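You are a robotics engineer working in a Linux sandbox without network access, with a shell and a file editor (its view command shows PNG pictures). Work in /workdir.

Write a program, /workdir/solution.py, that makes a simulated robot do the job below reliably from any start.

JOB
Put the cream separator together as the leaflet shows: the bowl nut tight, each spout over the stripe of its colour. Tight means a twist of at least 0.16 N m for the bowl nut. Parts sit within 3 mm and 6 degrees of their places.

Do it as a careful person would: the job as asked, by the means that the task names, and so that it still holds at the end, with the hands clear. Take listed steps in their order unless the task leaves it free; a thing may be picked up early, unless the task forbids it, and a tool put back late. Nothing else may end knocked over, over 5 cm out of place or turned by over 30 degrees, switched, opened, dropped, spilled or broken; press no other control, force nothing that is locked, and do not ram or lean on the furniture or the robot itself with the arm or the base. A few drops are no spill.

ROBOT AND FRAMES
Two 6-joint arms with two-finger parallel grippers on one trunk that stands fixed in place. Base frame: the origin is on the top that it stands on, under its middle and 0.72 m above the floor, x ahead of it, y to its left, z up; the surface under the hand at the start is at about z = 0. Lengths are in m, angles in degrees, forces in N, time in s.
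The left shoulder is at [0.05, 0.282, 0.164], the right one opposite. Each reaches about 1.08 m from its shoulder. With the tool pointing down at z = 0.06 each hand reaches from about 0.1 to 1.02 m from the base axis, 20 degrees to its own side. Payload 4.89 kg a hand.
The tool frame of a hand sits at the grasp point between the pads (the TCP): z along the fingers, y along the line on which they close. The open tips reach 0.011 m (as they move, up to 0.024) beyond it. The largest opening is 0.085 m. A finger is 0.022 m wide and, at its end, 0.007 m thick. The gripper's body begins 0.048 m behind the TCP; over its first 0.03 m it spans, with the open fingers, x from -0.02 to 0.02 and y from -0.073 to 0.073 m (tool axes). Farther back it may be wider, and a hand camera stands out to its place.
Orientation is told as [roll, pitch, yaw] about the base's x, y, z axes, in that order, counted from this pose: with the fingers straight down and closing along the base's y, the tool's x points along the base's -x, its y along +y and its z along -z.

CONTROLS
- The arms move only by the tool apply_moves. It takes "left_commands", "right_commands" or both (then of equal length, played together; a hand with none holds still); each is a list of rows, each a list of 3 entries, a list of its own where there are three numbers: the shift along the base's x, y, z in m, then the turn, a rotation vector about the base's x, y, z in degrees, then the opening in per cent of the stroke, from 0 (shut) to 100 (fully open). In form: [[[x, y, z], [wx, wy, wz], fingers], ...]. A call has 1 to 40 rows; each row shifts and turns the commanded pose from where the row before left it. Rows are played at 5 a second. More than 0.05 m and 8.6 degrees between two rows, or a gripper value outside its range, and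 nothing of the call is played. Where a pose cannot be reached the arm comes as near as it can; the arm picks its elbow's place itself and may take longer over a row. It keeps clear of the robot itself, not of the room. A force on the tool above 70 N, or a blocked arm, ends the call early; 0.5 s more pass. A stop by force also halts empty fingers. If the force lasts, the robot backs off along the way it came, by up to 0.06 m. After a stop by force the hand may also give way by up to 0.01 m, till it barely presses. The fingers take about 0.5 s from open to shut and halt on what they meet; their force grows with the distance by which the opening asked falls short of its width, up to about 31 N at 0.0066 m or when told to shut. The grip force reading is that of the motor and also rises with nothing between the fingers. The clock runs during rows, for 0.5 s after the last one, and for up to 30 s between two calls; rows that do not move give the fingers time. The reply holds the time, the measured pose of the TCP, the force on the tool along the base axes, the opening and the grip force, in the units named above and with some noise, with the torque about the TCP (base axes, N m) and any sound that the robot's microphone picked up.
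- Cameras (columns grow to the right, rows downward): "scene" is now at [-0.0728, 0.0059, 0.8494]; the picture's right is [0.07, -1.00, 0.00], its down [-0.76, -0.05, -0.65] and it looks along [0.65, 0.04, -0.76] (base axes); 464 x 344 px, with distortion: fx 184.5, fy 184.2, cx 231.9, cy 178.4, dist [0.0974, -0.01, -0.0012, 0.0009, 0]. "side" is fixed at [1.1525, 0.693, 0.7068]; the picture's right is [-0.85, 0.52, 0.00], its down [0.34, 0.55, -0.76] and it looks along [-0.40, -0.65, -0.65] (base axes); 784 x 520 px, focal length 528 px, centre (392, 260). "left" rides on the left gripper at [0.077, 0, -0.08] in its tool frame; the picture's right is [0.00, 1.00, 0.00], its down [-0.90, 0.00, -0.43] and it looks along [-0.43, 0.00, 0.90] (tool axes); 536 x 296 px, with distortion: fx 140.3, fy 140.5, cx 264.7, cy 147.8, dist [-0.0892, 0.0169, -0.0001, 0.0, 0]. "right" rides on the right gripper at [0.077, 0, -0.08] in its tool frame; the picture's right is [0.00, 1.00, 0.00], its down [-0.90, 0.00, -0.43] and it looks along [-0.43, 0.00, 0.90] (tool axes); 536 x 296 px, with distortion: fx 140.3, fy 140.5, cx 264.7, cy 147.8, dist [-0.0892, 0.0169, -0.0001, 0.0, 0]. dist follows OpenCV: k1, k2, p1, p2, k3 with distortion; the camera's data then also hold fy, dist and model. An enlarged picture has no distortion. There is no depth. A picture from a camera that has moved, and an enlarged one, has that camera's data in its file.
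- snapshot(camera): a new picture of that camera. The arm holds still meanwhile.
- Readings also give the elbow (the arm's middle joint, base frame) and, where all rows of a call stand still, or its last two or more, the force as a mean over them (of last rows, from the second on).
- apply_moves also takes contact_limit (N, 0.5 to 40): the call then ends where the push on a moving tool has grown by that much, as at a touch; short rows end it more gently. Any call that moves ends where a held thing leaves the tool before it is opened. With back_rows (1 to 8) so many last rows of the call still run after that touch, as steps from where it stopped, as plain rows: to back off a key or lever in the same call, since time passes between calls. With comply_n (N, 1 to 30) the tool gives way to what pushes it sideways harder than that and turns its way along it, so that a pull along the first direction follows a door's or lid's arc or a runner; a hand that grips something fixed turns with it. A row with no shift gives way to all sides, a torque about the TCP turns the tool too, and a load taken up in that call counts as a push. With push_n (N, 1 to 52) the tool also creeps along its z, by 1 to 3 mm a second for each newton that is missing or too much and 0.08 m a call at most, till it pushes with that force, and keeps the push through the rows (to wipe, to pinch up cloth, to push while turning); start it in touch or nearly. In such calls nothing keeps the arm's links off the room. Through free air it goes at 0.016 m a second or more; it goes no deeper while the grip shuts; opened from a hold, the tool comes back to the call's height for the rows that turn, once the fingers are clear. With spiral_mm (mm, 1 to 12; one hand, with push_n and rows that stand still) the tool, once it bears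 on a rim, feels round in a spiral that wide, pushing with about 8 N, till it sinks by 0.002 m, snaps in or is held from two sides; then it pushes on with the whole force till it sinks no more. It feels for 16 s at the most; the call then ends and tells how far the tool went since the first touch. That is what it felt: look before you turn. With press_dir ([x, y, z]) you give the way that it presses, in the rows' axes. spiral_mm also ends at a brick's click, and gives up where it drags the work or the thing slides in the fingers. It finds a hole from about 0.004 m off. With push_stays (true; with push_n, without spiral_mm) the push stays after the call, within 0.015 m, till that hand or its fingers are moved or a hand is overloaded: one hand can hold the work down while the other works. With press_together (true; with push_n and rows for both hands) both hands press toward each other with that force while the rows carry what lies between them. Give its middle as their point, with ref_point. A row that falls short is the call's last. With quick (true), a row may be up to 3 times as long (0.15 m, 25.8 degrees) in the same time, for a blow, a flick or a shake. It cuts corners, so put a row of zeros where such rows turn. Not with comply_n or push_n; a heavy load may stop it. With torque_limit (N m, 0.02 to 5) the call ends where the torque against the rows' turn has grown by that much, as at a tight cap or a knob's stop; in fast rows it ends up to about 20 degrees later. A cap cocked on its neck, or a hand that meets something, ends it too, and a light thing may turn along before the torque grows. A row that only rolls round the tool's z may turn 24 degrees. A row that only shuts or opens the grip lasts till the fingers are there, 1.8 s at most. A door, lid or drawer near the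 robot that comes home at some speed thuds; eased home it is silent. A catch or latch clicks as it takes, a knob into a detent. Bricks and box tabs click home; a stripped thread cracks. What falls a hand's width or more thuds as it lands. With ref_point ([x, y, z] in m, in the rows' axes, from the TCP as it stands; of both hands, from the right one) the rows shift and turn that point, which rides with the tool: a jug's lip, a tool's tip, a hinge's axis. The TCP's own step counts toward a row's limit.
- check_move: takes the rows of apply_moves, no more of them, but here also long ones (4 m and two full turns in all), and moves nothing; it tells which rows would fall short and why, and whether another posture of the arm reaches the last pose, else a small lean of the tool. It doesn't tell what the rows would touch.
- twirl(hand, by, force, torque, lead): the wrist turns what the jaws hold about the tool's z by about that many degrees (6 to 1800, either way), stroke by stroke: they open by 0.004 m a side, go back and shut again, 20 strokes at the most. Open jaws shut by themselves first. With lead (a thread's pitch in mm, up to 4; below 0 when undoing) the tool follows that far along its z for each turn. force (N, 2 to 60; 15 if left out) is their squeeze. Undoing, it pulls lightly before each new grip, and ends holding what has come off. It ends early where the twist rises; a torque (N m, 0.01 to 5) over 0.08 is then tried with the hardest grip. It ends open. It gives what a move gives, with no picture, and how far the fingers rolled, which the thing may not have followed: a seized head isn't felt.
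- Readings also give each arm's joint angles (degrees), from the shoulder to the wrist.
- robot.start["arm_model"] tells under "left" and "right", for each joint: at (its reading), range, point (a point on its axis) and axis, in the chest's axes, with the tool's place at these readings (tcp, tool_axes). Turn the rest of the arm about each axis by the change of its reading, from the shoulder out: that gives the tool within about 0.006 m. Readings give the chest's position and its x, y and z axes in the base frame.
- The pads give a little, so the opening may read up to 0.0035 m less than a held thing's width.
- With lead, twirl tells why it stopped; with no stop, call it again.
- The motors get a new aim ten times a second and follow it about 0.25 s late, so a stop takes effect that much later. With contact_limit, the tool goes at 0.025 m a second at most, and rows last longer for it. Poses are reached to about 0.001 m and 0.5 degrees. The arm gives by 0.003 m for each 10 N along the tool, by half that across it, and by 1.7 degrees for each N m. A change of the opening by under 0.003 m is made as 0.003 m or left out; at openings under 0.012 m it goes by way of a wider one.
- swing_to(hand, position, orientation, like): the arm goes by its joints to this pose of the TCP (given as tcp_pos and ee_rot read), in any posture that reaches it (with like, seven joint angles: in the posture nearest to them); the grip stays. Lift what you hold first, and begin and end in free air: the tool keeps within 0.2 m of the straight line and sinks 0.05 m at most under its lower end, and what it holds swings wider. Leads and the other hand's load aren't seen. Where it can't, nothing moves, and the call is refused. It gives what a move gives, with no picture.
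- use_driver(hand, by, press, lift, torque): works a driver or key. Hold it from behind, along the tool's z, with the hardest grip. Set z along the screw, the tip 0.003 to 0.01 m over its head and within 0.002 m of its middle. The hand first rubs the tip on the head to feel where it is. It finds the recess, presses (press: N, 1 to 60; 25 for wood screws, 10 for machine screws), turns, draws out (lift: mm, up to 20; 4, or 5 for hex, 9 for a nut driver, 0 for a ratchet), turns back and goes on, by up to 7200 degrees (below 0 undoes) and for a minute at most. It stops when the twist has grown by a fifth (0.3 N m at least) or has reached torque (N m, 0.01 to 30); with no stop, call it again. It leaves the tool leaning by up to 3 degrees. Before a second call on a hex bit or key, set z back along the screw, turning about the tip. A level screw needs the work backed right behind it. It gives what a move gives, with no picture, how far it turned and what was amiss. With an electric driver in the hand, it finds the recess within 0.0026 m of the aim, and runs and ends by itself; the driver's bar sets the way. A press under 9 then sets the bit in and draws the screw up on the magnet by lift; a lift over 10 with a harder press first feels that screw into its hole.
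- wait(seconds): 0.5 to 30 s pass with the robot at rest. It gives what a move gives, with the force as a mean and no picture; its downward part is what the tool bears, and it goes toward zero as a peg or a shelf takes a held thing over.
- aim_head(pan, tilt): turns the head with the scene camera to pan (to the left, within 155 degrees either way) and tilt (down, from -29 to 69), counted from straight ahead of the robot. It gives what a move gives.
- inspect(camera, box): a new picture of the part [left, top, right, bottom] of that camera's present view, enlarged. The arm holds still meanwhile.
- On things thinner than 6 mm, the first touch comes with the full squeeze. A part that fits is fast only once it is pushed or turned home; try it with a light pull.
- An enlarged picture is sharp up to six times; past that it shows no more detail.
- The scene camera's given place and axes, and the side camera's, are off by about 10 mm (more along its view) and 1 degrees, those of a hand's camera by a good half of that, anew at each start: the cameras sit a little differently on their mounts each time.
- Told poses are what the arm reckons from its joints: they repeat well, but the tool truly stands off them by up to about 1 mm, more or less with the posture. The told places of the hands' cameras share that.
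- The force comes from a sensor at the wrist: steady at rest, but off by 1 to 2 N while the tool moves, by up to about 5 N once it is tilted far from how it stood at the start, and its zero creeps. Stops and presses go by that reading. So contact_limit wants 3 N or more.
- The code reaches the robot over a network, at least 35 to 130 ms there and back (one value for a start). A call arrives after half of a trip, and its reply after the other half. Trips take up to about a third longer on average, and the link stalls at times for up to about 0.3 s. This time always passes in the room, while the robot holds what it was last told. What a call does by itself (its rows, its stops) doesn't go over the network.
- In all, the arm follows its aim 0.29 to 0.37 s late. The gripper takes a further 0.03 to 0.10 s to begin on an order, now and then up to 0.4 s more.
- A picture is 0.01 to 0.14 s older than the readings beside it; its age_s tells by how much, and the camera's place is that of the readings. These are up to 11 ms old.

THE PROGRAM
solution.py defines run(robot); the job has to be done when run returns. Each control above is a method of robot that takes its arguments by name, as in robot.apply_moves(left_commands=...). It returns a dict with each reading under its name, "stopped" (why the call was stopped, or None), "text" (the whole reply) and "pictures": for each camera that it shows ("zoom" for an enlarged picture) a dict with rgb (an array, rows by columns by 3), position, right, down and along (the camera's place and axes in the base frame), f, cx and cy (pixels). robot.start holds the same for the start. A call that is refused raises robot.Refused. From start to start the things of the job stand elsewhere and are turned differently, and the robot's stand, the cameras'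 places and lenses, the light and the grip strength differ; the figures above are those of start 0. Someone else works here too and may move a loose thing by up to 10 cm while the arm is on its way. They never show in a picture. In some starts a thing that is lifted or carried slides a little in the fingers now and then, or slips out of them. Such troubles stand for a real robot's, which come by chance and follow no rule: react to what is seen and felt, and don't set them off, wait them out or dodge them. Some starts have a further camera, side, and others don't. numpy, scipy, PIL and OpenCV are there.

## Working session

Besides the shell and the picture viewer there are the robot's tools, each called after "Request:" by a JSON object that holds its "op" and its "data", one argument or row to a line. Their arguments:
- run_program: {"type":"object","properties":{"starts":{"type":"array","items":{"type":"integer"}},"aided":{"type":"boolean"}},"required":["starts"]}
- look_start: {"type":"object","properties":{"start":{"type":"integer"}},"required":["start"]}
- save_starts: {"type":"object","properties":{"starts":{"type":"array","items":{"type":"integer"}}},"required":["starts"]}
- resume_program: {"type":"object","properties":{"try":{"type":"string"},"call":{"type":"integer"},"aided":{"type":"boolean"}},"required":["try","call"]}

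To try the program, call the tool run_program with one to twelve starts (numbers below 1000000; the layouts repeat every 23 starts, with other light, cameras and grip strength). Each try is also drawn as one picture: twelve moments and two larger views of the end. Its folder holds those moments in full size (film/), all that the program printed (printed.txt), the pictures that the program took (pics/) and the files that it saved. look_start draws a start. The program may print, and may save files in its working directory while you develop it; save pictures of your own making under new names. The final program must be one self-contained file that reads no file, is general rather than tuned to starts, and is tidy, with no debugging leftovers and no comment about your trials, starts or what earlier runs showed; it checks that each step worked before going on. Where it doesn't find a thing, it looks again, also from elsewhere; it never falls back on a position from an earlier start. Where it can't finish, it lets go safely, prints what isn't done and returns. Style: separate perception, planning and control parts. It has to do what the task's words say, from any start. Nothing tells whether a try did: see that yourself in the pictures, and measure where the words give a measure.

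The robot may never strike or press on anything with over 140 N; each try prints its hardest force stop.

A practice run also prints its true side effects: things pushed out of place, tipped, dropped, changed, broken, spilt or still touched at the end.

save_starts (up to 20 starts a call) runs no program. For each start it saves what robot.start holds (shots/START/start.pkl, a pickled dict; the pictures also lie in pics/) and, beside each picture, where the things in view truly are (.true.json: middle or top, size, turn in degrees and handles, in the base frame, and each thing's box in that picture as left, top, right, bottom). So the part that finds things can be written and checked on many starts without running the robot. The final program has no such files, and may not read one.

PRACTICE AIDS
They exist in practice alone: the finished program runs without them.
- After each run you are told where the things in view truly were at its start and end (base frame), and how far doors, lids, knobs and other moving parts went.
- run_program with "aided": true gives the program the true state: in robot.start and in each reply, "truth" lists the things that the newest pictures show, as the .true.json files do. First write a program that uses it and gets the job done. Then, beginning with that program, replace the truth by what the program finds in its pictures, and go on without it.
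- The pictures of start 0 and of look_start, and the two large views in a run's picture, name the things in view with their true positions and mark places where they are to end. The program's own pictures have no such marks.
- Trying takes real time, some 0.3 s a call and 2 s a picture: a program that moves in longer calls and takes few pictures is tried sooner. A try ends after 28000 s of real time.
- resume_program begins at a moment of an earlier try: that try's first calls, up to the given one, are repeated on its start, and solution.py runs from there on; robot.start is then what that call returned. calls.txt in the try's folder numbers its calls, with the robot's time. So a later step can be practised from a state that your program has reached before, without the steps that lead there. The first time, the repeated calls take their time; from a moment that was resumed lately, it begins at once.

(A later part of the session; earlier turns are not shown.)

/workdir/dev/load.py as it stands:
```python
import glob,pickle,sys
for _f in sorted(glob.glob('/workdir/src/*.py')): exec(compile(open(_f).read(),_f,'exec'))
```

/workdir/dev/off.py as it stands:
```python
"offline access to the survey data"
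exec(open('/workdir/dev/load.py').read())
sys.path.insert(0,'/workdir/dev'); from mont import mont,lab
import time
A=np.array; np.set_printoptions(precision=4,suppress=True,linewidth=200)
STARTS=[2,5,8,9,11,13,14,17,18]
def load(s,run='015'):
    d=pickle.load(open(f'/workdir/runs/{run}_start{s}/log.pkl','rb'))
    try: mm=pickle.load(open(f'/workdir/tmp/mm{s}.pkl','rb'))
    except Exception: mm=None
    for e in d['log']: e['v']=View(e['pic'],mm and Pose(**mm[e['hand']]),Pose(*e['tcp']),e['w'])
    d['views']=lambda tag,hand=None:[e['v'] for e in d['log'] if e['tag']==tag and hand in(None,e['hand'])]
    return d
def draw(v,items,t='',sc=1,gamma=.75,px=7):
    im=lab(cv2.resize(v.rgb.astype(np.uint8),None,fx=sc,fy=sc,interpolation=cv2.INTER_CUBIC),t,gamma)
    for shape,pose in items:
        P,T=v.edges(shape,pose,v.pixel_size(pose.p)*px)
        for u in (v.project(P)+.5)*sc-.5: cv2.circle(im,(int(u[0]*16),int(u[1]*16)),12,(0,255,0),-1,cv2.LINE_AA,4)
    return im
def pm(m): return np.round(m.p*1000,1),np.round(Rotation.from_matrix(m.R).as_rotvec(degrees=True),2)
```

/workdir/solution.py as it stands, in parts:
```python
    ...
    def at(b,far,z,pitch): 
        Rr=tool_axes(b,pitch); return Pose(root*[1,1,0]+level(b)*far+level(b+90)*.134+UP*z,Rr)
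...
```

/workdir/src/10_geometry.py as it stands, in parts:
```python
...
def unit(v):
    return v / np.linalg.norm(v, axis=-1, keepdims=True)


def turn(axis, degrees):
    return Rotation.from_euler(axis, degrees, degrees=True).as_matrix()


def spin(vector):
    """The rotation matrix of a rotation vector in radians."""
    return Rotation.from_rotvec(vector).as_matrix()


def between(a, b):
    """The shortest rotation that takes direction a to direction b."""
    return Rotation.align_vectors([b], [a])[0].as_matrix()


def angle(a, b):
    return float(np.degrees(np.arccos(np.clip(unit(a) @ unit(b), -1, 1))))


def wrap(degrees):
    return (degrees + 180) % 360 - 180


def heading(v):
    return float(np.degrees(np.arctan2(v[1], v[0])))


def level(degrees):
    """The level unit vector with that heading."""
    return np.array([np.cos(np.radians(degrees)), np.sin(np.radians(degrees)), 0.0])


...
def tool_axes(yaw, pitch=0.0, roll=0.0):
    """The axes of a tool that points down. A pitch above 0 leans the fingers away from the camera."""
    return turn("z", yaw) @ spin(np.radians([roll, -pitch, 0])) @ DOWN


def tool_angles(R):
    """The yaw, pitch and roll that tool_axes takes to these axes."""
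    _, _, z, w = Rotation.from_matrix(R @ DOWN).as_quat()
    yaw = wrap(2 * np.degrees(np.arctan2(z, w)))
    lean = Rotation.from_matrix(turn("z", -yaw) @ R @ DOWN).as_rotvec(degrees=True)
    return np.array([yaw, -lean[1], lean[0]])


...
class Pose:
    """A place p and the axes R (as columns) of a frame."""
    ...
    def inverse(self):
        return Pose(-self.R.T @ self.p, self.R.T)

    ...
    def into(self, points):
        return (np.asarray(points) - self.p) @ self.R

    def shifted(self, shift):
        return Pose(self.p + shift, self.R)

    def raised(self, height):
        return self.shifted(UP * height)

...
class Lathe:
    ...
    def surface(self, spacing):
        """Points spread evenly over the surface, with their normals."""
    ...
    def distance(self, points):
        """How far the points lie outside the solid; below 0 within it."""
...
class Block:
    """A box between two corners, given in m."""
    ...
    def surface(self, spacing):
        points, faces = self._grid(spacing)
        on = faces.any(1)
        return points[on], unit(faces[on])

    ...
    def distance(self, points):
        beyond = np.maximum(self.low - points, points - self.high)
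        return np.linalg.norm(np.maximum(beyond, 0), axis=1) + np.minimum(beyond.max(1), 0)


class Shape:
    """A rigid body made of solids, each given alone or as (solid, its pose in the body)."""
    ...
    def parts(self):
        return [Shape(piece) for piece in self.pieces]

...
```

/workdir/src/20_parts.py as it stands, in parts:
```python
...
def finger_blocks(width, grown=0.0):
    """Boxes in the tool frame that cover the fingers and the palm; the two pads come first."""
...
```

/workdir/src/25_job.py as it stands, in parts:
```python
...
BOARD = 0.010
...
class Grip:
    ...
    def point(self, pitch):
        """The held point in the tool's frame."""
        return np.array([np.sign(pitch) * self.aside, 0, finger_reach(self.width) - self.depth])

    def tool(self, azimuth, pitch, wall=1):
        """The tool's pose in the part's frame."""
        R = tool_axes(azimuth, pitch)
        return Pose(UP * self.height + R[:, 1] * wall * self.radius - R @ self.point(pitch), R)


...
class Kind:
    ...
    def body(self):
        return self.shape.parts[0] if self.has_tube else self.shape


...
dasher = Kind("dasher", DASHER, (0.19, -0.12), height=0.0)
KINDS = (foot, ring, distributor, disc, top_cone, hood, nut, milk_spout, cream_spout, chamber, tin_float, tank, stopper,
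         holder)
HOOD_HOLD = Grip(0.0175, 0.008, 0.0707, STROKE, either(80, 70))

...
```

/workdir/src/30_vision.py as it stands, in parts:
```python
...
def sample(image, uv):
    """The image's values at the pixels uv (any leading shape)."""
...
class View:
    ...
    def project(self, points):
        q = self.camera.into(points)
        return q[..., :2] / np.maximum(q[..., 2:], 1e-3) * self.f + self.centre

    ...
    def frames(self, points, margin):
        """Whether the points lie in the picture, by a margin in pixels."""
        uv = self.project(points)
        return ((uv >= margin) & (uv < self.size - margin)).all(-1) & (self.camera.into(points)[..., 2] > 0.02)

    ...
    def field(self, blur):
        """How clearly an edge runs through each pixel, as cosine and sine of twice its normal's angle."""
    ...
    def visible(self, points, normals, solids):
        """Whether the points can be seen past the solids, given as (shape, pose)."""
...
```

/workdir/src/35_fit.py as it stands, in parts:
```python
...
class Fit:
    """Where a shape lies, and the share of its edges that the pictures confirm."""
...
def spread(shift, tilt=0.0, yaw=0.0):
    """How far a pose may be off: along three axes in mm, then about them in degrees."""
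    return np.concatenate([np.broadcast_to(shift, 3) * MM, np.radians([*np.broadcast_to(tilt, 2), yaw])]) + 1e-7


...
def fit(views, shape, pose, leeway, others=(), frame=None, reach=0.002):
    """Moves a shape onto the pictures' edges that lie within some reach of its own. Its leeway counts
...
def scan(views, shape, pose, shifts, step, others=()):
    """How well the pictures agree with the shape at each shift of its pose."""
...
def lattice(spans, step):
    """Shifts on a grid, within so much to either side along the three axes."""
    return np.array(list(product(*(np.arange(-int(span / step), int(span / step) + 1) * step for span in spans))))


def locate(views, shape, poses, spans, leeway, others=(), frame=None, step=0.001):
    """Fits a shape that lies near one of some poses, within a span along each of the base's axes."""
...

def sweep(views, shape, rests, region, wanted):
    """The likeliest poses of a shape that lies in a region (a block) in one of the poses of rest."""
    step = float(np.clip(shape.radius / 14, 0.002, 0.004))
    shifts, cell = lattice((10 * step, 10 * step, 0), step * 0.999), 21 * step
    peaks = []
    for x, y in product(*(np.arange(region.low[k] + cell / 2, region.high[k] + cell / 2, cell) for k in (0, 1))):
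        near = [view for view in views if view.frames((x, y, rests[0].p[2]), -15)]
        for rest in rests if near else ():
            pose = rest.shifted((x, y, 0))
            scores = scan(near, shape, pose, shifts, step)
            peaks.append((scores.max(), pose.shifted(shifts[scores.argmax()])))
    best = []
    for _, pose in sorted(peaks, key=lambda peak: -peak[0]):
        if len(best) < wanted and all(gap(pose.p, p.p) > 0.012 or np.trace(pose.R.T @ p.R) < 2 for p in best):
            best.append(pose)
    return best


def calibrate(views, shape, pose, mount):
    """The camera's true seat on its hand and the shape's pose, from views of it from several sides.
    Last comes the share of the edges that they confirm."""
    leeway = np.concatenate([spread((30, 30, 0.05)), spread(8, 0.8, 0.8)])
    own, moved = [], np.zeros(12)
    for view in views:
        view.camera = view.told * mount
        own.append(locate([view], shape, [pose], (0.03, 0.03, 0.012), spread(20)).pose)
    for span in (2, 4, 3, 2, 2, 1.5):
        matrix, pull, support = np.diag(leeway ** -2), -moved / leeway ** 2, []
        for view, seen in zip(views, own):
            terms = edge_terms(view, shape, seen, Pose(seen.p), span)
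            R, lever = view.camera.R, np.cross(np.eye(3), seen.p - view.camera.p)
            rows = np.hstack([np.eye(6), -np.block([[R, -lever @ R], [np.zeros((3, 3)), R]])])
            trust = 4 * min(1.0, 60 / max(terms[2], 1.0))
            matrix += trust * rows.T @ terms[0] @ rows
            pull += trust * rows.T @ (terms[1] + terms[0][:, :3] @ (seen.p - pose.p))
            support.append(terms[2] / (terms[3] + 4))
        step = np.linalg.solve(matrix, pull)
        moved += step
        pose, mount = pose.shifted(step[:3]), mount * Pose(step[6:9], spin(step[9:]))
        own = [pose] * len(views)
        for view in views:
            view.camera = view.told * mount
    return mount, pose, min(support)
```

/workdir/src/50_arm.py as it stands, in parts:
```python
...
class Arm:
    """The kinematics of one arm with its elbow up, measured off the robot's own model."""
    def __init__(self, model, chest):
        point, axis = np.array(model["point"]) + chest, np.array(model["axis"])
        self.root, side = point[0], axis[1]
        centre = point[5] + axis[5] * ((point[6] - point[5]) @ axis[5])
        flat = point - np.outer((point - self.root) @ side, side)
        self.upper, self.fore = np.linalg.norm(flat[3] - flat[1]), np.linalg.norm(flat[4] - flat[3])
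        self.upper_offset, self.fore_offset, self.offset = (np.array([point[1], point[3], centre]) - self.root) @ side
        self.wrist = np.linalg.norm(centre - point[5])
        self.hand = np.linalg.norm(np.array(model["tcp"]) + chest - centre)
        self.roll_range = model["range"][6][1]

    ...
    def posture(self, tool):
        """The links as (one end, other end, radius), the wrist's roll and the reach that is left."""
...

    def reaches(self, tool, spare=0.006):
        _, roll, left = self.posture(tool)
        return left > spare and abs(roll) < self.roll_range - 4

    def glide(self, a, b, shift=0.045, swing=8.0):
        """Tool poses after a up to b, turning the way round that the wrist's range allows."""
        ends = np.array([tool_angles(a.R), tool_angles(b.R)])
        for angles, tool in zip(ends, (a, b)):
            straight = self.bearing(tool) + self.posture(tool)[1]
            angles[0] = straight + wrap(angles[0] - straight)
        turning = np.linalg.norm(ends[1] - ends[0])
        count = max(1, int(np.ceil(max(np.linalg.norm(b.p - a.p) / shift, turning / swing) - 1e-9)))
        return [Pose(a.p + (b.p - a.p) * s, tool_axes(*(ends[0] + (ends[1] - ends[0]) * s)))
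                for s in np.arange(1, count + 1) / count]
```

View /workdir/tmp/a.png

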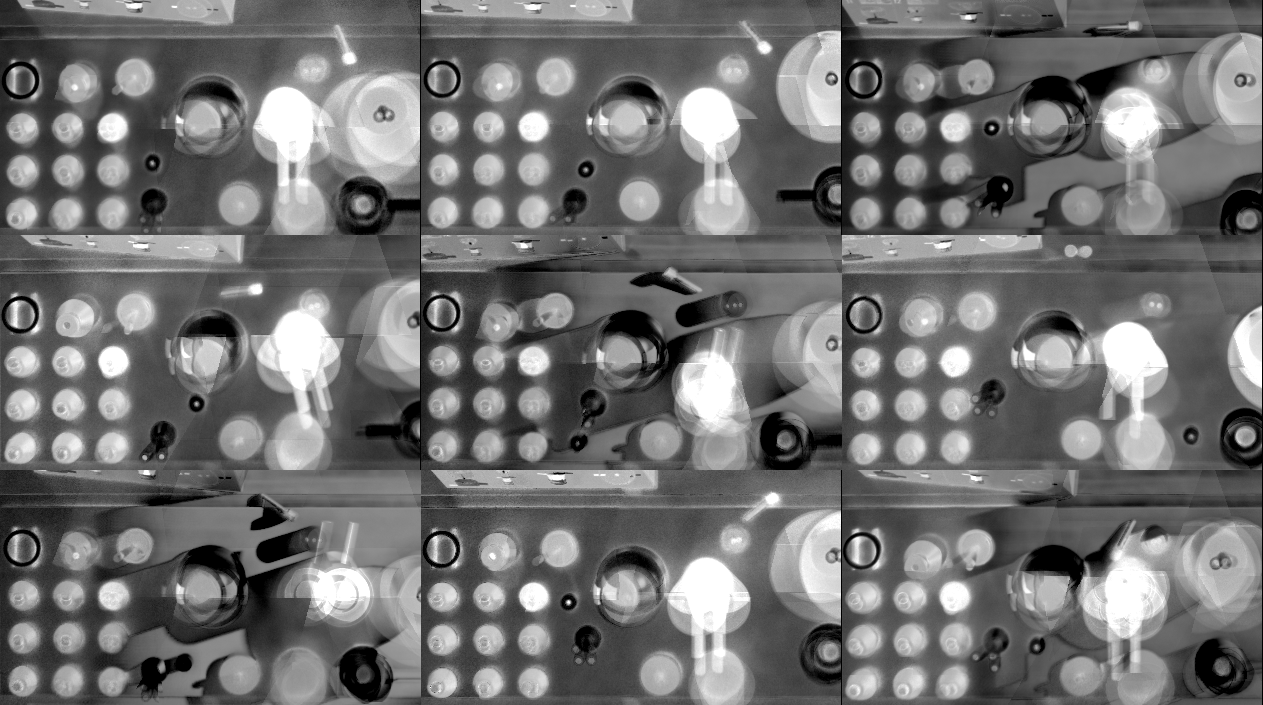

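```bash
cd /workdir && python3 - <<'E'
p='src/35_fit.py'; s=open(p).read()
old=s[s.index('def sweep('):s.index('def calibrate(')]
new='''def sweep(views, shape, rests, region, wanted, is_free):
    """The likeliest free poses of a shape that lies in a region (a block) in one of the poses of rest."""
    step = float(np.clip(shape.radius / 14, 0.002, 0.004))
    shifts, cell = lattice((10 * step, 10 * step, 0), step * 0.999), 21 * step
    peaks = []
    for x, y in product(*(np.arange(region.low[k] + cell / 2, region.high[k] + cell / 2, cell) for k in (0, 1))):
        near = [view for view in views if view.frames((x, y, rests[0].p[2]), -15)]
        for rest in rests if near else ():
            pose = rest.shifted((x, y, 0))
            scores = scan(near, shape, pose, shifts, step)
            peaks.append((scores.max(), pose.shifted(shifts[scores.argmax()])))
    best = []
    for _, pose in sorted(peaks, key=lambda peak: -peak[0]):
        if len(best) < wanted and all(gap(pose.p, p.p) > 0.012 or angle(pose.axis, p.axis) > 30 for p in best):
            best += [pose] * is_free(pose)
    return best


'''
s=s.replace(old,new)
open(p,'w').write(s)
E
cat > src/40_scene.py <<'E'
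# --------------------------------------------------------------------------- perception: the scene

SEEN = 0.24
ENOUGH_EDGE = 25
STRIPE_WIDTH = 32
STRIPE_RINGS = ((0.0595, 0.063, 2), (0.058, 0.066, 1.5), (0.053, 0.0702, 0), (0.0505, 0.0702, 0))


@dataclass(eq=False)
class Thing:
    """A thing where it was last seen. It is lost once a picture shows that it is no longer there."""
    kind: Kind
    pose: Pose
    lost: bool = False
    misses: list = field(default_factory=list)

    @property
    def solid(self):
        return self.kind.shape, self.pose

    @property
    def middle(self):
        return self.pose.out(self.kind.body.middle)

    @property
    def points(self):
        return self.pose.out(self.kind.shape.skin)

    def clashes(self, other):
        """Whether the two cannot both be where they are thought to be."""
        apart = gap(self.middle, other.middle)
        return apart < 0.012 or (apart < 0.25 and other.kind.shape.distance(
            other.pose.into(self.pose.out(self.kind.body.skin))).min() < -0.0015)


def hues(colours):
    logs = np.log(colours + 8)
    return logs[..., [0, 2]] - logs[..., [1]]


def framing(views, point):
    return [view for view in views if view.frames(point, -15)] or views


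def lying(shape, middle, direction, tilt):
    R = turn("z", direction) @ turn("y", tilt)
    return Pose(middle - R @ shape.middle, R)


def squared(kind, pose):
    """The same pose, with a turn about the part's own axis that does not depend on how it was found."""
    if kind.has_tube:
        return pose
    if pose.tilt < 45:
        return Pose(pose.p, between(UP, pose.axis))
    return Pose(pose.p, turn("z", heading(pose.axis)) @ turn("y", pose.tilt))


def rest_leeway(kind, pose):
    return spread(4, 6, 6) if pose.tilt > 1 else spread((4, 4, 1.2), 0, 4 * kind.has_tube)


def rated(views, kind, found, others=()):
    """A fit whose support also counts how well the colour matches, and that each piece is there."""
    support, pose = found.support, found.pose
    for part in kind.shape.parts if len(kind.shape.pieces) > 1 else ():
        piece = fit(views, part, pose, spread(0.2), [(kind.shape, pose), *others], reach=0.0005)
        if piece.count > found.count / 5:
            support = min(support, np.sqrt(found.support * piece.support))
    colours = np.vstack([view.colours(kind.shape, pose, others) for view in views])
    off = np.linalg.norm(np.median(hues(colours), axis=0) - kind.hue) if len(colours) else 1.0
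    return Fit(squared(kind, pose), support * np.exp(-0.5 * (max(0.0, off - 0.12) / 0.14) ** 2), found.count)


def fit_standing(views, kind, rough):
    """The fit of an upright thing near a rough pose; of a spout, with the tube where the pictures show it."""
    leeway = rest_leeway(kind, rough)
    if kind.has_tube:
        place = fit(views, kind.body, rough, leeway, reach=0.004).pose.p
        rough = max((Pose(place, turn("z", yaw)) for yaw in range(0, 360, 2)),
                    key=lambda at: scan(views, kind.shape.parts[1], at, np.zeros((1, 3)), 0.003, [(kind.shape, at)])[0])
    return fit(views, kind.shape, rough, leeway, reach=0.004)


def fit_lying_stopper(views, rough):
    """The fit of the stopper near a rough pose: on the board, on the table or across the board's edge."""
    middle = rough.out(STOPPER.middle) * [1, 1, 0]
    poses = [lying(STOPPER, middle + UP * height, heading(rough.axis) + off, tilt) for off in (-6, 0, 6, 174, 180, 186)
             for tilt, height in ((84, 0.009), (84, 0.019), (75, 0.015), (95, 0.015))]
    return locate(views, STOPPER, poses, (0.02, 0.02, 0), rest_leeway(stopper, rough), step=0.002)


def find_leaflet(views):
    poses = [Pose((0.55, -0.35, 0), turn("z", yaw) @ turn("y", -30)) for yaw in range(-12, 13, 4)]
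    shifts = lattice((0.12, 0.25, 0), 0.005)
    scores = np.array([scan(views, LEAFLET, pose, shifts, 0.005) for pose in poses])
    k, j = np.unravel_index(scores.argmax(), scores.shape)
    return fit(views, LEAFLET, poses[k].shifted(shifts[j]), spread((10, 10, 1), 1, 3), reach=0.006)


def find_stripes(views, stand, solids):
    """The headings of the blue and the yellow stripe on the stand's red shoulder, or None."""
    outward = np.array([level(degrees) for degrees in range(360)])
    fading, blueness = np.zeros((2, 360)), np.zeros((2, 360))
    for view, (radius, height, slope) in product(views, STRIPE_RINGS):
        points, normals = stand.p + outward * radius + UP * height, unit(outward * slope + UP)
        shown = view.visible(points + normals * 0.001, normals, solids)
        shown &= (unit(view.camera.p - points) * normals).sum(1) > 0.2
        red, blue = hues(sample(view.rgb, view.project(points))).T
        blueness += [blue * shown, shown]
        for k in (1, 2, 3):
            both = np.roll(shown, k) & np.roll(shown, -k)
            fading += [(np.roll(red, k) - np.roll(red, -k)) * both, both]
    fading, blueness = (total / np.maximum(count, 1) for total, count in (fading, blueness))
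    sides = np.maximum([np.roll(fading, STRIPE_WIDTH // 2), -np.roll(fading, -STRIPE_WIDTH // 2)], 0)
    scores = np.sqrt(sides.prod(0))
    first = scores.argmax()
    second = (scores * (np.abs(wrap(np.arange(360) - first)) > STRIPE_WIDTH)).argmax()
    (less, yellow), (more, blue) = sorted((np.roll(blueness, 12 - k)[:25].mean(), k) for k in (first, second))
    return {milk_spout: blue, cream_spout: yellow} if scores[second] > 0.07 and more - less > 0.08 else None


def find_held(views, thing, tool, held_point, others):
    """The fit of a thing in the fingers, which may have slid there or turned about the held point."""
    frame = Pose(tool.out(held_point), tool.R)
    for span, swings in ((0.005, (-4, 0, 4)), (0.016, range(-30, 31, 6))):
        poses = [frame * Pose(R=turn("y", swing)) * frame.inverse() * thing.pose for swing in swings]
        found = locate(views, thing.kind.shape, poses, (span,) * 3, spread((3, 1.5, 3), (2.5, 5), 3), others, frame)
        if found.support > 1.5 * SEEN:
            break
    return found


class Scene:
    """What is known of the table: the loose things, the stack from the stand up, and what never moves."""

    def __init__(self):
        self.loose, self.stack, self.fixed, self.keep_outs = [], [], [], []
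        self.spots, self.stripes = [], None

    def solids(self, *without):
        return self.fixed + [thing.solid for thing in self.stack + self.loose if thing not in without]

    def is_free(self, thing, but=None):
        return not any(thing.clashes(other) for other in self.stack + self.loose if other is not but and not other.lost)

    def lacks(self, kind):
        return sum(thing.kind is kind for thing in self.loose + self.stack) < kind.count

    def candidates(self, views, kind, region, heights=(), but=None):
        """The likeliest free places of a kind of thing in a region, the best first."""
        choices = [[Pose(UP * height)] for height in {kind.height, *heights}]
        if kind is stopper:
            choices.append([lying(STOPPER, UP * 0.015, direction, 84) for direction in range(0, 360, 15)])
        found = []
        for rests in choices:
            wanted = kind.count + 5 + len(rests) // 3
            for rough in sweep(views, kind.body, rests, region, wanted, lambda pose: self.is_free(Thing(kind, pose), but)):
                near = framing(views, rough.out(kind.body.middle))
                one = fit_lying_stopper(near, rough) if rough.tilt > 45 else fit_standing(near, kind, rough)
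                found.append(rated(near, kind, one))
        return sorted(found, key=lambda one: -one.support)

    def add_loose(self, views, kinds, region):
        """Adds the things of some kinds that the pictures show and that are not known yet."""
        offers = [(found, kind) for kind in kinds if self.lacks(kind) for found in self.candidates(views, kind, region)]
        for found, kind in sorted(offers, key=lambda offer: -offer[0].support):
            thing = Thing(kind, found.pose)
            if found.support > SEEN and self.lacks(kind) and self.is_free(thing):
                self.loose.append(thing)
                if kind.perch:
                    self.fixed.append((kind.perch, Pose((*thing.pose.p[:2], BOARD))))

    def mark_board(self):
        """Takes the ground between the things for the board, and keeps the arms off the rest of the table."""
        places = np.array([thing.pose.p for thing in self.stack + self.loose])
        outline = cv2.convexHull(places[:, :2].astype(np.float32))
        self.spots = [spot for spot in self.stack[0].pose.p + lattice((0.5, 0.8, 0), 0.03)
                      if cv2.pointPolygonTest(outline, spot[:2].tolist(), True) > 0.015]
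        self.board = Block(places.min(0) - [0.15, 0.08, 0], places.max(0) + [0.08, 0.1, 0])
        for low, high in (((0.19, -0.19, 0), (0.33, 0.26, 0.125)), ((0.3, self.board.high[1] + 0.05, 0), (1.1, 1.2, 0.16))):
            self.keep_outs.append((Shape(Block(low, high), spacing=0.1), Pose()))

    def confirm(self, views, thing, span=0.008):
        """Whether the pictures show a thing near its place, which is then set right; None if they can't tell."""
        kind, others = thing.kind, self.solids(thing)
        found = locate(views, kind.shape, [thing.pose], (span, span, 0), rest_leeway(kind, thing.pose), others)
        if found.count < ENOUGH_EDGE:
            return None
        found = rated(views, kind, found, others)
        if found.support > SEEN:
            thing.pose = found.pose
        return bool(found.support > SEEN)

    def search(self, views, thing, region):
        """Whether the pictures show a lost thing somewhere in a region, where it is then taken to be."""
        best = Fit(thing.pose, SEEN, 0)
        for found in self.candidates(views, thing.kind, region, (0.0, BOARD), thing):
            there = Thing(thing.kind, found.pose)
            found.support *= 0.7 ** sum(gap(there.middle, miss) < 0.008 for miss in thing.misses)
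            if found.support > best.support and self.is_free(there, thing):
                best = found
        thing.pose, thing.lost = best.pose, not best.count
        return not thing.lost

    def sight_stack(self, views, mouth, others):
        """Whether the pictures show the stack round a point near its place, which is then set right."""
        origin = self.stack[0].pose
        shape = Shape(*((solid, origin.inverse() * thing.pose * place)
                        for thing in self.stack for solid, place in thing.kind.shape.pieces), spacing=0.02)
        found = locate(views, shape, [origin], (0.004, 0.004, 0), spread((1.5, 1.5, 0.7)), others, Pose(mouth))
        if found.count < ENOUGH_EDGE or found.support < SEEN:
            return False
        for thing in self.stack:
            thing.pose = thing.pose.shifted(found.pose.p - origin.p)
        return True

    def seat(self, step):
        """The pose that a step's part is to end in."""
        onto = next(thing for thing in self.stack if thing.kind is step.onto)
        yaw = self.stripes[step.kind] if step.kind.has_tube else 0
        return Pose((*onto.pose.p[:2], self.stack[0].pose.p[2] + step.seat), turn("z", yaw))
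E
python3 - <<'E'
p='/workdir/src/40_scene.py'; s=open(p).read()
s=s.replace("self.spots, self.stripes = [], None","self.board, self.spots, self.stripes = None, [], None")
open(p,'w').write(s)
p='/workdir/src/25_job.py'; s=open(p).read()
old=s[s.index('KINDS = ('):s.index('HOOD_HOLD')]
s=s.replace(old,"ON_BOARD = (foot, ring, distributor, disc, top_cone, hood, nut, milk_spout, cream_spout, chamber, tin_float, tank, holder)\n")
open(p,'w').write(s)
E
cat > tmp/t1.py <<'E'
exec(open('/workdir/dev/off.py').read())
REG=Block((.46,-.68,0),(1.04,.55,0))
for s in STARTS[int(sys.argv[1])::2]:
    d=load(s); t=time.time(); sc=Scene(); V=d['views']('survey')
    c=sc.candidates(V,base,REG); sc.stack.append(Thing(base,c[0].pose))
    sc.add_loose(V,ON_BOARD,REG); lf=find_leaflet(d['views']('leaf')); sc.mark_board(); t1=time.time()-t
    tr=[t for t in d['start'] if t['name']=='tap stopper'][0]
    C=sc.candidates(V,stopper,sc.board)
    print(s,round(t1),round(time.time()-t),'missing',[k.name for k in ON_BOARD if sc.lacks(k)],[f'{f.support:.2f}/{np.linalg.norm(f.pose.out(STOPPER.middle)-tr["centre"])*1000:.0f}mm/t{f.pose.tilt:.0f}' for f in C[:4]])
    R=lambda h:between(UP,level(h)*np.sin(np.radians(tr['tilt']))+UP*np.cos(np.radians(tr['tilt'])))
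    ok=[f.pose for f in C if np.linalg.norm(f.pose.out(STOPPER.middle)-tr["centre"])<.006]
    sp=ok[0] if ok else lying(STOPPER,A(tr['centre']),tr['yaw']-90,tr['tilt'])
    pickle.dump(dict(base=vars(c[0].pose),leaf=vars(lf.pose),loose=[(t.kind.name,vars(t.pose)) for t in sc.loose]+[('stopper',vars(sp))],model=d['model'],chest=d['chest']),open(f'tmp/scene{s}.pkl','wb'))
E
(OMP_NUM_THREADS=1 python3 tmp/t1.py 0 > tmp/o1.txt 2>&1 &) ; OMP_NUM_THREADS=1 python3 tmp/t1.py 1; sleep 45; cat tmp/o1.txt
```

```text
5 26 43 missing [] ['0.60/2mm/t75', '0.59/1mm/t75', '0.30/517mm/t88', '0.26/251mm/t86']
9 24 39 missing [] ['0.43/5mm/t78', '0.40/6mm/t89', '0.37/4mm/t85', '0.30/79mm/t78']
13 24 40 missing [] ['0.54/4mm/t0', '0.38/404mm/t87', '0.33/204mm/t91', '0.31/112mm/t95']
17 28 43 missing [] ['0.38/2mm/t96', '0.32/561mm/t81', '0.32/561mm/t81', '0.32/585mm/t84']
2 26 43 missing [] ['0.44/1mm/t82', '0.38/610mm/t83', '0.26/383mm/t87', '0.26/235mm/t85']
8 24 39 missing [] ['0.47/5mm/t87', '0.33/397mm/t0', '0.31/99mm/t86', '0.25/468mm/t88']
11 23 39 missing [] ['0.48/4mm/t88', '0.37/3mm/t84', '0.37/3mm/t84', '0.25/315mm/t0']
14 28 44 missing [] ['0.48/4mm/t76', '0.47/4mm/t77', '0.28/83mm/t82', '0.24/73mm/t84']
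18 25 41 missing [] ['0.33/316mm/t0', '0.29/301mm/t88', '0.27/615mm/t74', '0.27/429mm/t0']
```

```bash
cd /workdir && cat > src/55_room.py <<'E'
# --------------------------------------------------------------------------- planning: free space

CLOSE, WIDE = 0.002, 0.014
TRAVEL_FLOOR = 0.10


@lru_cache(maxsize=None)
def gripper_points(millimetres):
    """Points on the gripper at an opening, each with the room that it needs beyond that of the pads."""
    blocks = finger_blocks(millimetres * MM) + HOUSING
    skins = [block.surface(0.005 if k < 4 else 0.009)[0] for k, block in enumerate(blocks)]
    needs = [np.full(len(skin), 0.0 if k < 4 else 0.002 if k < 9 else 0.005) for k, skin in enumerate(skins)]
    return np.vstack(skins), np.concatenate(needs)


def link_balls(links):
    """Balls, as centres and radii, that fill an arm's links."""
    chains = [np.linspace(a, b, int(np.linalg.norm(b - a) / 0.025) + 2) for a, b, _ in links]
    return np.vstack(chains), np.concatenate([np.full(len(chain), link[2]) for chain, link in zip(chains, links)])


def load_points(shape, held):
    """Some points on a shape that is held at a pose in the tool's frame."""
    return held.out(shape.skin[::len(shape.skin) // 500 + 1])


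class Room:
    """What one arm has to keep clear of: solids as (shape, pose), the table top and the other arm's links.
    It travels above all that stands loose on the table, since that may have been moved."""

    def __init__(self, arm, solids, other):
        self.arm, self.solids, self.other = arm, solids, link_balls(other)

    def _clearance(self, points, needs, enough, floor):
        least = min(enough, (points[:, 2] - needs).min() - floor)
        low, high = points.min(0) - needs.max() - enough, points.max(0) + needs.max() + enough
        for shape, pose in self.solids:
            if least < 0:
                break
            middle = pose.out(shape.middle)
            if (middle > low - shape.radius).all() and (middle < high + shape.radius).all():
                inside = pose.into(points)
                reach = (needs + least)[:, None]
                near = ((inside > shape.bounds.low - reach) & (inside < shape.bounds.high + reach)).all(1)
                if near.any():
                    least = min(least, (shape.distance(inside[near]) - needs[near]).min())
        return least

    def fits_arm(self, tool):
        """Whether the arm reaches a pose with its links clear."""
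        links, roll, spare = self.arm.posture(tool)
        if spare < SPARE_REACH or abs(roll) > self.arm.roll_range:
            return False
        centres, radii = link_balls(links)
        apart = np.linalg.norm(centres[:, None] - self.other[0], axis=2) - radii[:, None] - self.other[1]
        return apart.min() > WIDE and self._clearance(centres, radii + 0.004, CLOSE, 0.0) >= 0

    def clearance(self, tool, width, load=None, enough=WIDE, floor=0.0):
        """The least free space round the gripper and the points that it carries; -1 if the arm can't be there."""
        if not self.fits_arm(tool):
            return -1.0
        points, needs = gripper_points(round(width / MM))
        if load is not None:
            points, needs = np.vstack([points, load]), np.pad(needs, (0, len(load)))
        return self._clearance(tool.out(points), needs, enough, floor)

    def roomy(self, tool, width, load=None, margin=WIDE):
        """Whether the hand can travel through a pose."""
        return self.clearance(tool, width, load, margin, TRAVEL_FLOOR) >= margin

    def hover(self, tool, width, is_good, way=UP):
        """The nearest good pose on a free straight way off a pose, or None."""
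        for far in np.arange(0.008, 0.25, 0.008):
            there = tool.shifted(way * far)
            if self.clearance(there, width, None, CLOSE) < CLOSE:
                break
            if far > 0.03 and is_good(there):
                return there
        return None

    def passable(self, a, b, width, load):
        """Whether the straight way between two poses is free; its start is taken for granted."""
        path = self.arm.glide(a, b, 0.018, 8.0)
        return all(self.roomy(tool, width, load, WIDE - 0.003) for tool in path[::-4] + path)

    def route(self, a, b, width, load=None):
        """The corners of a short free way from a to b, or None."""
        nodes = [end.raised(rise) for end in (a, b) for rise in (0.04, 0.09, 0.15, 0.23)]
        halfway = self.arm.glide(a, b)
        for tool, (pull, inward), height in product((a, halfway[len(halfway) // 2], b), ((0.08, 0), (0.2, 0), (0.15, 0.12)),
                                                    (0.2, 0.3, 0.42)):
            shift = -level(self.arm.bearing(tool)) * pull - [0, inward * np.sign(self.arm.root[1]), 0]
            nodes.append(Pose([*(tool.p + shift)[:2], height], tool.R))
        if self.passable(a, b, width, load):
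            return [b]
        nodes = [b, a] + [node for node in nodes if self.roomy(node, width, load)]
        queue, came = [(0.0, 0.0, 1, 1)], {}
        while queue:
            _, cost, k, last = heapq.heappop(queue)
            if k in came or (k != last and not self.passable(nodes[last], nodes[k], width, load)):
                continue
            came[k] = last
            if k == 0:
                corners = []
                while k != 1:
                    corners, k = [nodes[k], *corners], came[k]
                return corners
            for j in set(range(len(nodes))) - set(came):
                further = cost + np.linalg.norm(nodes[j].p - nodes[k].p) + 0.05
                heapq.heappush(queue, (further + np.linalg.norm(nodes[j].p - b.p), further, j, k))
        return None

    def vantage(self, camera, target, distance, turned):
        """A free pose of the open hand from which its camera looks down on the target, and how far it
        leans for that; or None. The hand is turned so far from the arm's bearing."""
        bearing = self.arm.bearing(Pose(target, DOWN))
        for lean, sideways in [(0, 0), *product((12, 24, 36), (0, -50, 50))]:
            R = spin(level(bearing + sideways - 90) * np.radians(lean)) @ tool_axes(bearing + turned)
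            tool = Pose(target - R @ (turn("y", -15) @ UP * distance + camera.p), R)
            if self.roomy(tool, STROKE):
                return tool, lean
        return None
E
python3 - <<'E'
p='/workdir/src/50_arm.py'; s=open(p).read()
s=s.replace("the arms\n\n\nclass Arm","the arms\n\nSPARE_REACH = 0.008\n\n\nclass Arm")
s=s.replace('''model["range"][6][1]''','''model["range"][6][1] - 5''')
old=s[s.index('    def reaches('):s.index('    def glide(')]
s=s.replace(old,'''    def strain(self, tool):
        """A cost for a pose that grows as the arm nears the end of its reach or of its roll."""
        _, roll, spare = self.posture(tool)
        if spare < SPARE_REACH or abs(roll) > self.roll_range - 8:
            return np.inf
        return max(0.0, 1 - spare / 0.05) * 2 + (roll / self.roll_range) ** 4

''')
open(p,'w').write(s)
E
cat > src/60_plan.py <<'E'
# --------------------------------------------------------------------------- planning: grips and transfers

OTHER = {"left": "right", "right": "left"}
AZIMUTHS = range(0, 360, 15)


@dataclass
class Stop:
    """A pose of the tool at a part, and the pose off it where its free travel ends and begins."""
    tool: Pose
    hover: Pose
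    cost: float = 0.0


@dataclass
class Transfer:
    """How a hand takes a thing from where it is to a goal. The hold is the tool's pose in the thing's frame."""
    side: str
    grip: Grip
    point: np.ndarray
    hold: Pose
    pick: Stop
    place: Stop
    goal: Pose


class Planner:
    """Chooses hands, grips and poses. While one arm works, the other is taken to be parked."""

    def __init__(self, scene, arms):
        self.scene, self.arms = scene, arms
        self.parks = {side: Pose((0.45, y, 0.43), tool_axes(0)) for side, y in (("left", 0.42), ("right", -0.29))}

    def room(self, side, without=None, plus=(), other=None):
        other = other or self.parks[OTHER[side]]
        solids = self.scene.solids(without) + self.scene.keep_outs + [(TURNING_HAND, other), *plus]
        return Room(self.arms[side], solids, self.arms[OTHER[side]].posture(other)[0])

    def stop(self, side, thing, grip, pose, hold, drop=0.0):
        """The stop at which the hand takes or leaves a thing that is at a pose, or None. It may leave it
        up to some drop higher, where the fingers have room."""
        bare, full = self.room(side, thing), self.room(side, thing, [(thing.kind.shape, pose)])
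        floor = min(pose.out(thing.kind.shape.skin)[:, 2].min(), BOARD) - 0.0025
        for rise in np.arange(0, drop + 1e-6, 0.001):
            tool = (pose * hold).raised(rise)
            if all(bare.clearance(tool, width, None, CLOSE, floor) >= CLOSE for width in (grip.opening, grip.width)):
                break
        else:
            return None
        load = load_points(thing.kind.shape, hold.inverse())
        hover = bare.hover(tool, grip.opening, lambda at: bare.roomy(at, grip.width, load) and full.roomy(at, grip.opening))
        tight = 1 - bare.clearance(tool.raised(0.006), grip.opening, None, 0.01) / 0.01
        return hover and Stop(tool, hover, 3 * tight + 60 * rise)

    def holds(self, kind, final):
        """Ways to hold a kind of thing as (cost, grip, pitch, its holds all round)."""
        for rank, grip in enumerate(kind.grips):
            for (order, pitch), wall in product(enumerate(grip.pitches), (1, -1) if grip.radius else (1,)):
                holds = [grip.tool(azimuth, pitch, wall) for azimuth in AZIMUTHS
                         if not kind.has_tube or abs(wrap(azimuth + 90 * wall)) > 40]
                if grip.fits or not final:
                    yield 1.5 * rank + 0.2 * order, grip, pitch, holds

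    def transfer(self, thing, start, goal, step=None, shunned=()):
        """The best way to take a thing from a start to a goal in one grip, or None. Tool poses near
        those shunned are the last choice."""
        queue, ways, stops = [], [], {}
        for side, (cost, grip, pitch, holds) in product(self.arms, list(self.holds(thing.kind, step))):
            arm, screw = self.arms[side], step.screw if step else 0
            picks = [arm.strain(start * hold) + 3 * sum(np.trace(tool.R.T @ start.R @ hold.R) > 2.3 for tool in shunned)
                     for hold in holds]
            places = [arm.strain(goal * hold) if arm.posture(goal * hold)[1] - screw > -arm.roll_range else np.inf
                      for hold in holds]
            for (i, first), (j, second) in product(enumerate(picks), enumerate(places)):
                if first + second < np.inf and (i == j or not thing.kind.has_tube and goal.tilt < 45):
                    turning = np.arccos(np.clip((start * holds[i]).R[:, 1] @ (goal * holds[j]).R[:, 1], -1, 1))
                    queue.append((cost + first + second + 0.15 * turning, len(ways), i, j, False))
            ways.append((side, grip, pitch, holds))
        heapq.heapify(queue)
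        routes = 0
        while queue and routes < 6:
            cost, way, i, j, checked = heapq.heappop(queue)
            side, grip, pitch, holds = ways[way]
            for key, pose, drop in (((way, i, 0), start, 0.0), ((way, j, 1), goal, grip.drop)):
                if key not in stops:
                    stops[key] = self.stop(side, thing, grip, pose, holds[key[1]], drop)
                if not stops[key]:
                    break
            else:
                pick, place = stops[way, i, 0], stops[way, j, 1]
                if not checked:
                    heapq.heappush(queue, (cost + pick.cost + place.cost, way, i, j, True))
                    continue
                routes += 1
                if self.room(side, thing).route(pick.hover, place.hover, grip.width,
                                                load_points(thing.kind.shape, holds[i].inverse())):
                    return Transfer(side, grip, grip.point(pitch), holds[i], pick, place, goal * holds[j] * holds[i].inverse())
        return None

    def free_rests(self, thing):
        """Poses in which a thing can be set down on the board, at a few spots with the most room round them."""
        others = [other for other in self.scene.solids(thing)]
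        spots = np.array(self.scene.spots)
        room = np.min([shape.distance(pose.into(spots + UP * 0.012)) for shape, pose in others], axis=0)
        far = np.linalg.norm(spots - self.scene.stack[0].pose.p + [0.1, 0, 0], axis=1)
        chosen = []
        for spot in spots[np.argsort(0.2 * far - np.minimum(room, thing.kind.shape.radius + 0.02))]:
            if len(chosen) < 4 and all(gap(spot, other) > 0.1 for other in chosen):
                chosen.append(spot)
        for spot, direction in product(chosen, (180, 90, 270, 0) if thing.kind.has_tube or thing.kind is stopper else (0,)):
            pose = Pose(spot, turn("z", direction))
            if thing.kind is stopper:
                pose = lying(STOPPER, spot + UP * 0.009, direction, 84)
            points = pose.out(thing.kind.shape.skin)
            if min(shape.distance(at.into(points)).min() for shape, at in others) > 0.008:
                yield pose

    def relay(self, thing, step, shunned):
        """The way to move a thing to a place on the board from which it can be fitted, or None."""
        for rest in self.free_rests(thing):
            first = self.transfer(thing, thing.pose, rest, None, shunned)
            if first and self.transfer(thing, rest, self.scene.seat(step), step):
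                return first
        return None

    def tightening(self, nut_thing, hood_thing):
        """The hand that turns the nut with its stop, and the other hand's stop at the hood; or None."""
        options = []
        for side, arm in self.arms.items():
            hold = nut.grips[0].tool(arm.bearing(Pose(nut_thing.pose.p, DOWN)), 0)
            turner = self.stop(side, nut_thing, nut.grips[0], Pose(nut_thing.pose.p), hold)
            if turner:
                room = self.room(OTHER[side], None, other=turner.tool.raised(nut_thing.pose.p[2] * 0 - NUT_RUN))
                holds = [HOOD_HOLD.tool(azimuth, pitch) for azimuth in AZIMUTHS for pitch in HOOD_HOLD.pitches]
                options += [(side, turner, room, Pose(hood_thing.pose.p) * hold) for hold in holds]
        best = None
        for side, turner, room, tool in options:
            cost = room.arm.strain(tool) + self.arms[side].strain(turner.tool)
            if cost < (best[2].cost if best else np.inf):
                free = room.clearance(tool, STROKE, None, 0.006)
                for rise in (0.4, 0.8) if free >= CLOSE else ():
                    hover = room.hover(tool, STROKE, lambda at: room.roomy(at, STROKE), unit(UP * rise - tool.axis))
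                    if hover and room.route(self.parks[OTHER[side]], hover, STROKE):
                        best = side, turner, Stop(tool, hover, cost)
                        break
        return best
E
cat > tmp/t3.py <<'E'
exec(open('/workdir/dev/off.py').read())
KN={k.name:k for k in (*ON_BOARD,stopper)}
def scene_of(s):
    d=pickle.load(open(f'tmp/scene{s}.pkl','rb')); sc=Scene(); sc.stack=[Thing(base,Pose(**d['base']))]
    sc.loose=[Thing(KN[n],Pose(**p)) for n,p in d['loose'] if n!='stopper']; sc.mark_board(); sc.loose.append(Thing(stopper,Pose(**dict(d['loose'])['stopper'])))
    for t in sc.loose:
        if t.kind is not stopper: t.pose.p[2]=t.kind.height
        if t.kind.perch: sc.fixed.append((t.kind.perch,Pose((*t.pose.p[:2],BOARD))))
    B=sc.stack[0].pose.p; B[2]=.01
    sc.fixed.append((LEAFLET,Pose(**d['leaf']))); sc.keep_outs.append((DASHER_BLADES,Pose(B*[1,1,0]+[-.515,-.17,0]))); sc.stripes={milk_spout:270,cream_spout:90}
    return sc,Planner(sc,{h:Arm(d['model'][h],A(d['chest'])) for h in('left','right')})
def desc(p):
    a,b=tool_angles(p.pick.tool.R),tool_angles(p.place.tool.R); return f'{p.side[0]} y{a[0]:.0f}>{b[0]:.0f} p{a[1]:.0f}'+(f'>{b[1]:.0f}' if abs(a[1]-b[1])>2 else '')+f' c{p.pick.cost:.1f},{p.place.cost:.1f}'
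if __name__=='__main__':
  for s in map(int,sys.argv[1:]):
    sc,pl=scene_of(s); out=[]; print('start',s,np.round(sc.stack[0].pose.p,3),'parks',[pl.room(h).roomy(pl.parks[h],STROKE) for h in OTHER])
    for st in STEPS:
        t=time.time(); th=min((x for x in sc.loose if x.kind is st.kind),key=lambda x:gap(x.pose.p,sc.stack[0].pose.p)); txt=''
        p=pl.transfer(th,th.pose,sc.seat(st),st)
        if not p:
            r=pl.relay(th,st,())
            if r: txt='RELAY '+desc(r)+' then '; th.pose=squared(th.kind,r.goal); p=pl.transfer(th,th.pose,sc.seat(st),st)
        out.append(f'{st.kind.name.split()[-1]} {txt}{desc(p) if p else "NONE"} {time.time()-t:.0f}s')
        sc.loose.remove(th); th.pose=sc.seat(st); sc.stack.append(th)
        if st.screw:
            t=time.time(); b=pl.tightening(th,sc.stack[-2]); out.append(f'TIGHT {b and (b[0],np.round(tool_angles(b[2].tool.R)),round(b[2].cost,1))} {time.time()-t:.0f}s'); th.pose=th.pose.raised(-NUT_RUN)
    print('   ',' | '.join(out),flush=True)
E
(OMP_NUM_THREADS=1 timeout 500 python3 tmp/t3.py 13 2 > tmp/o1.txt 2>&1 &) ; OMP_NUM_THREADS=1 timeout 500 python3 tmp/t3.py 9 17; sleep 5; cat tmp/o1.txt
```

```text
start 9 [ 0.77  -0.209  0.01 ] parks [True, True]
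    foot r y0>0 p0 c0.0,0.0 0s | ring NONE 11s | distributor r y-0>0 p10 c0.0,0.0 0s | disc r y0>0 p-0 c0.0,1.9 11s | disc r y-0>0 p10 c0.0,1.7 8s | disc r y0>0 p-0 c0.0,1.5 12s | disc r y0>0 p-0 c0.0,1.4 12s | disc r y-0>0 p10 c0.0,1.0 5s | disc r y-15>-15 p-0 c0.0,0.7 7s | disc r y0>0 p-0 c0.0,0.4 3s | disc r y-0>0 p20 c0.0,0.5 3s | cone r y0>0 p-0 c0.0,0.0 1s | hood r y0>0 p-0 c0.0,0.0 1s | nut r y135>90 p0 c0.0,0.0 0s | TIGHT None 0s | spout r y59>-45 p-10 c0.0,0.9 8s | spout RELAY l y-89>90 p-20 c0.0,0.0 then r y-30>-30 p-20 c0.0,0.0 2s | chamber r y45>45 p20 c0.0,0.0 0s | float NONE 1s | tank r y15>15 p10 c0.0,0.0 0s | stopper r y92>60 p-32>45 c0.0,0.0 1s
start 17 [ 0.721 -0.16   0.01 ] parks [True, True]
    foot r y0>0 p0 c0.0,0.0 0s | ring NONE 9s | distributor r y0>0 p-0 c0.0,0.0 0s | disc r y0>0 p-0 c0.0,1.9 12s | disc r y0>0 p0 c0.0,1.7 10s | disc r y0>0 p-0 c0.0,1.5 10s | disc r y0>0 p-0 c0.0,1.4 10s | disc r y-15>-15 p20 c0.0,0.7 4s | disc r y-75>-60 p20 c0.0,0.5 4s | disc r y-60>-60 p20 c0.0,0.5 3s | disc NONE 1s | cone r y0>0 p-0 c0.0,0.0 1s | hood r y0>0 p0 c0.0,0.0 1s | nut r y75>75 p-0 c0.0,0.0 0s | TIGHT None 0s | spout r y60>-30 p-20 c0.0,1.0 10s | spout l y49>60 p-20 c0.0,0.0 0s | chamber l y90>75 p-20 c0.0,0.0 0s | float r y90>75 p28 c0.0,0.0 0s | tank r y30>30 p10 c0.0,0.0 0s | stopper r y128>75 p-51>45 c0.4,0.0 2s
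start 13 [ 0.72  -0.009  0.01 ] parks [True, True]
    foot r y15>15 p0 c0.0,0.0 0s | ring NONE 14s | distributor r y15>15 p-0 c0.0,0.0 0s | disc r y15>15 p-0 c0.0,1.9 12s | disc r y15>15 p10 c0.0,1.7 8s | disc r y15>15 p-0 c0.0,1.5 11s | disc r y15>15 p0 c0.0,1.4 11s | disc r y15>15 p10 c0.0,1.0 10s | disc r y0>0 p-0 c0.0,0.7 7s | disc r y0>0 p-0 c0.0,0.4 3s | disc r y15>15 p0 c0.0,0.4 3s | cone r y15>15 p-0 c0.0,0.0 1s | hood r y15>15 p0 c0.0,0.0 1s | nut l y60>60 p-0 c0.0,0.0 0s | TIGHT None 0s | spout l y29>-60 p-10 c0.0,0.9 12s | spout l y34>45 p-10 c0.0,0.0 0s | chamber l y75>60 p-20 c0.0,0.0 0s | float l y-45>-45 p20 c0.0,0.0 0s | tank l y0>0 p-0 c0.0,0.0 0s | stopper l y-60>-60 p45 c0.0,0.0 1s
```

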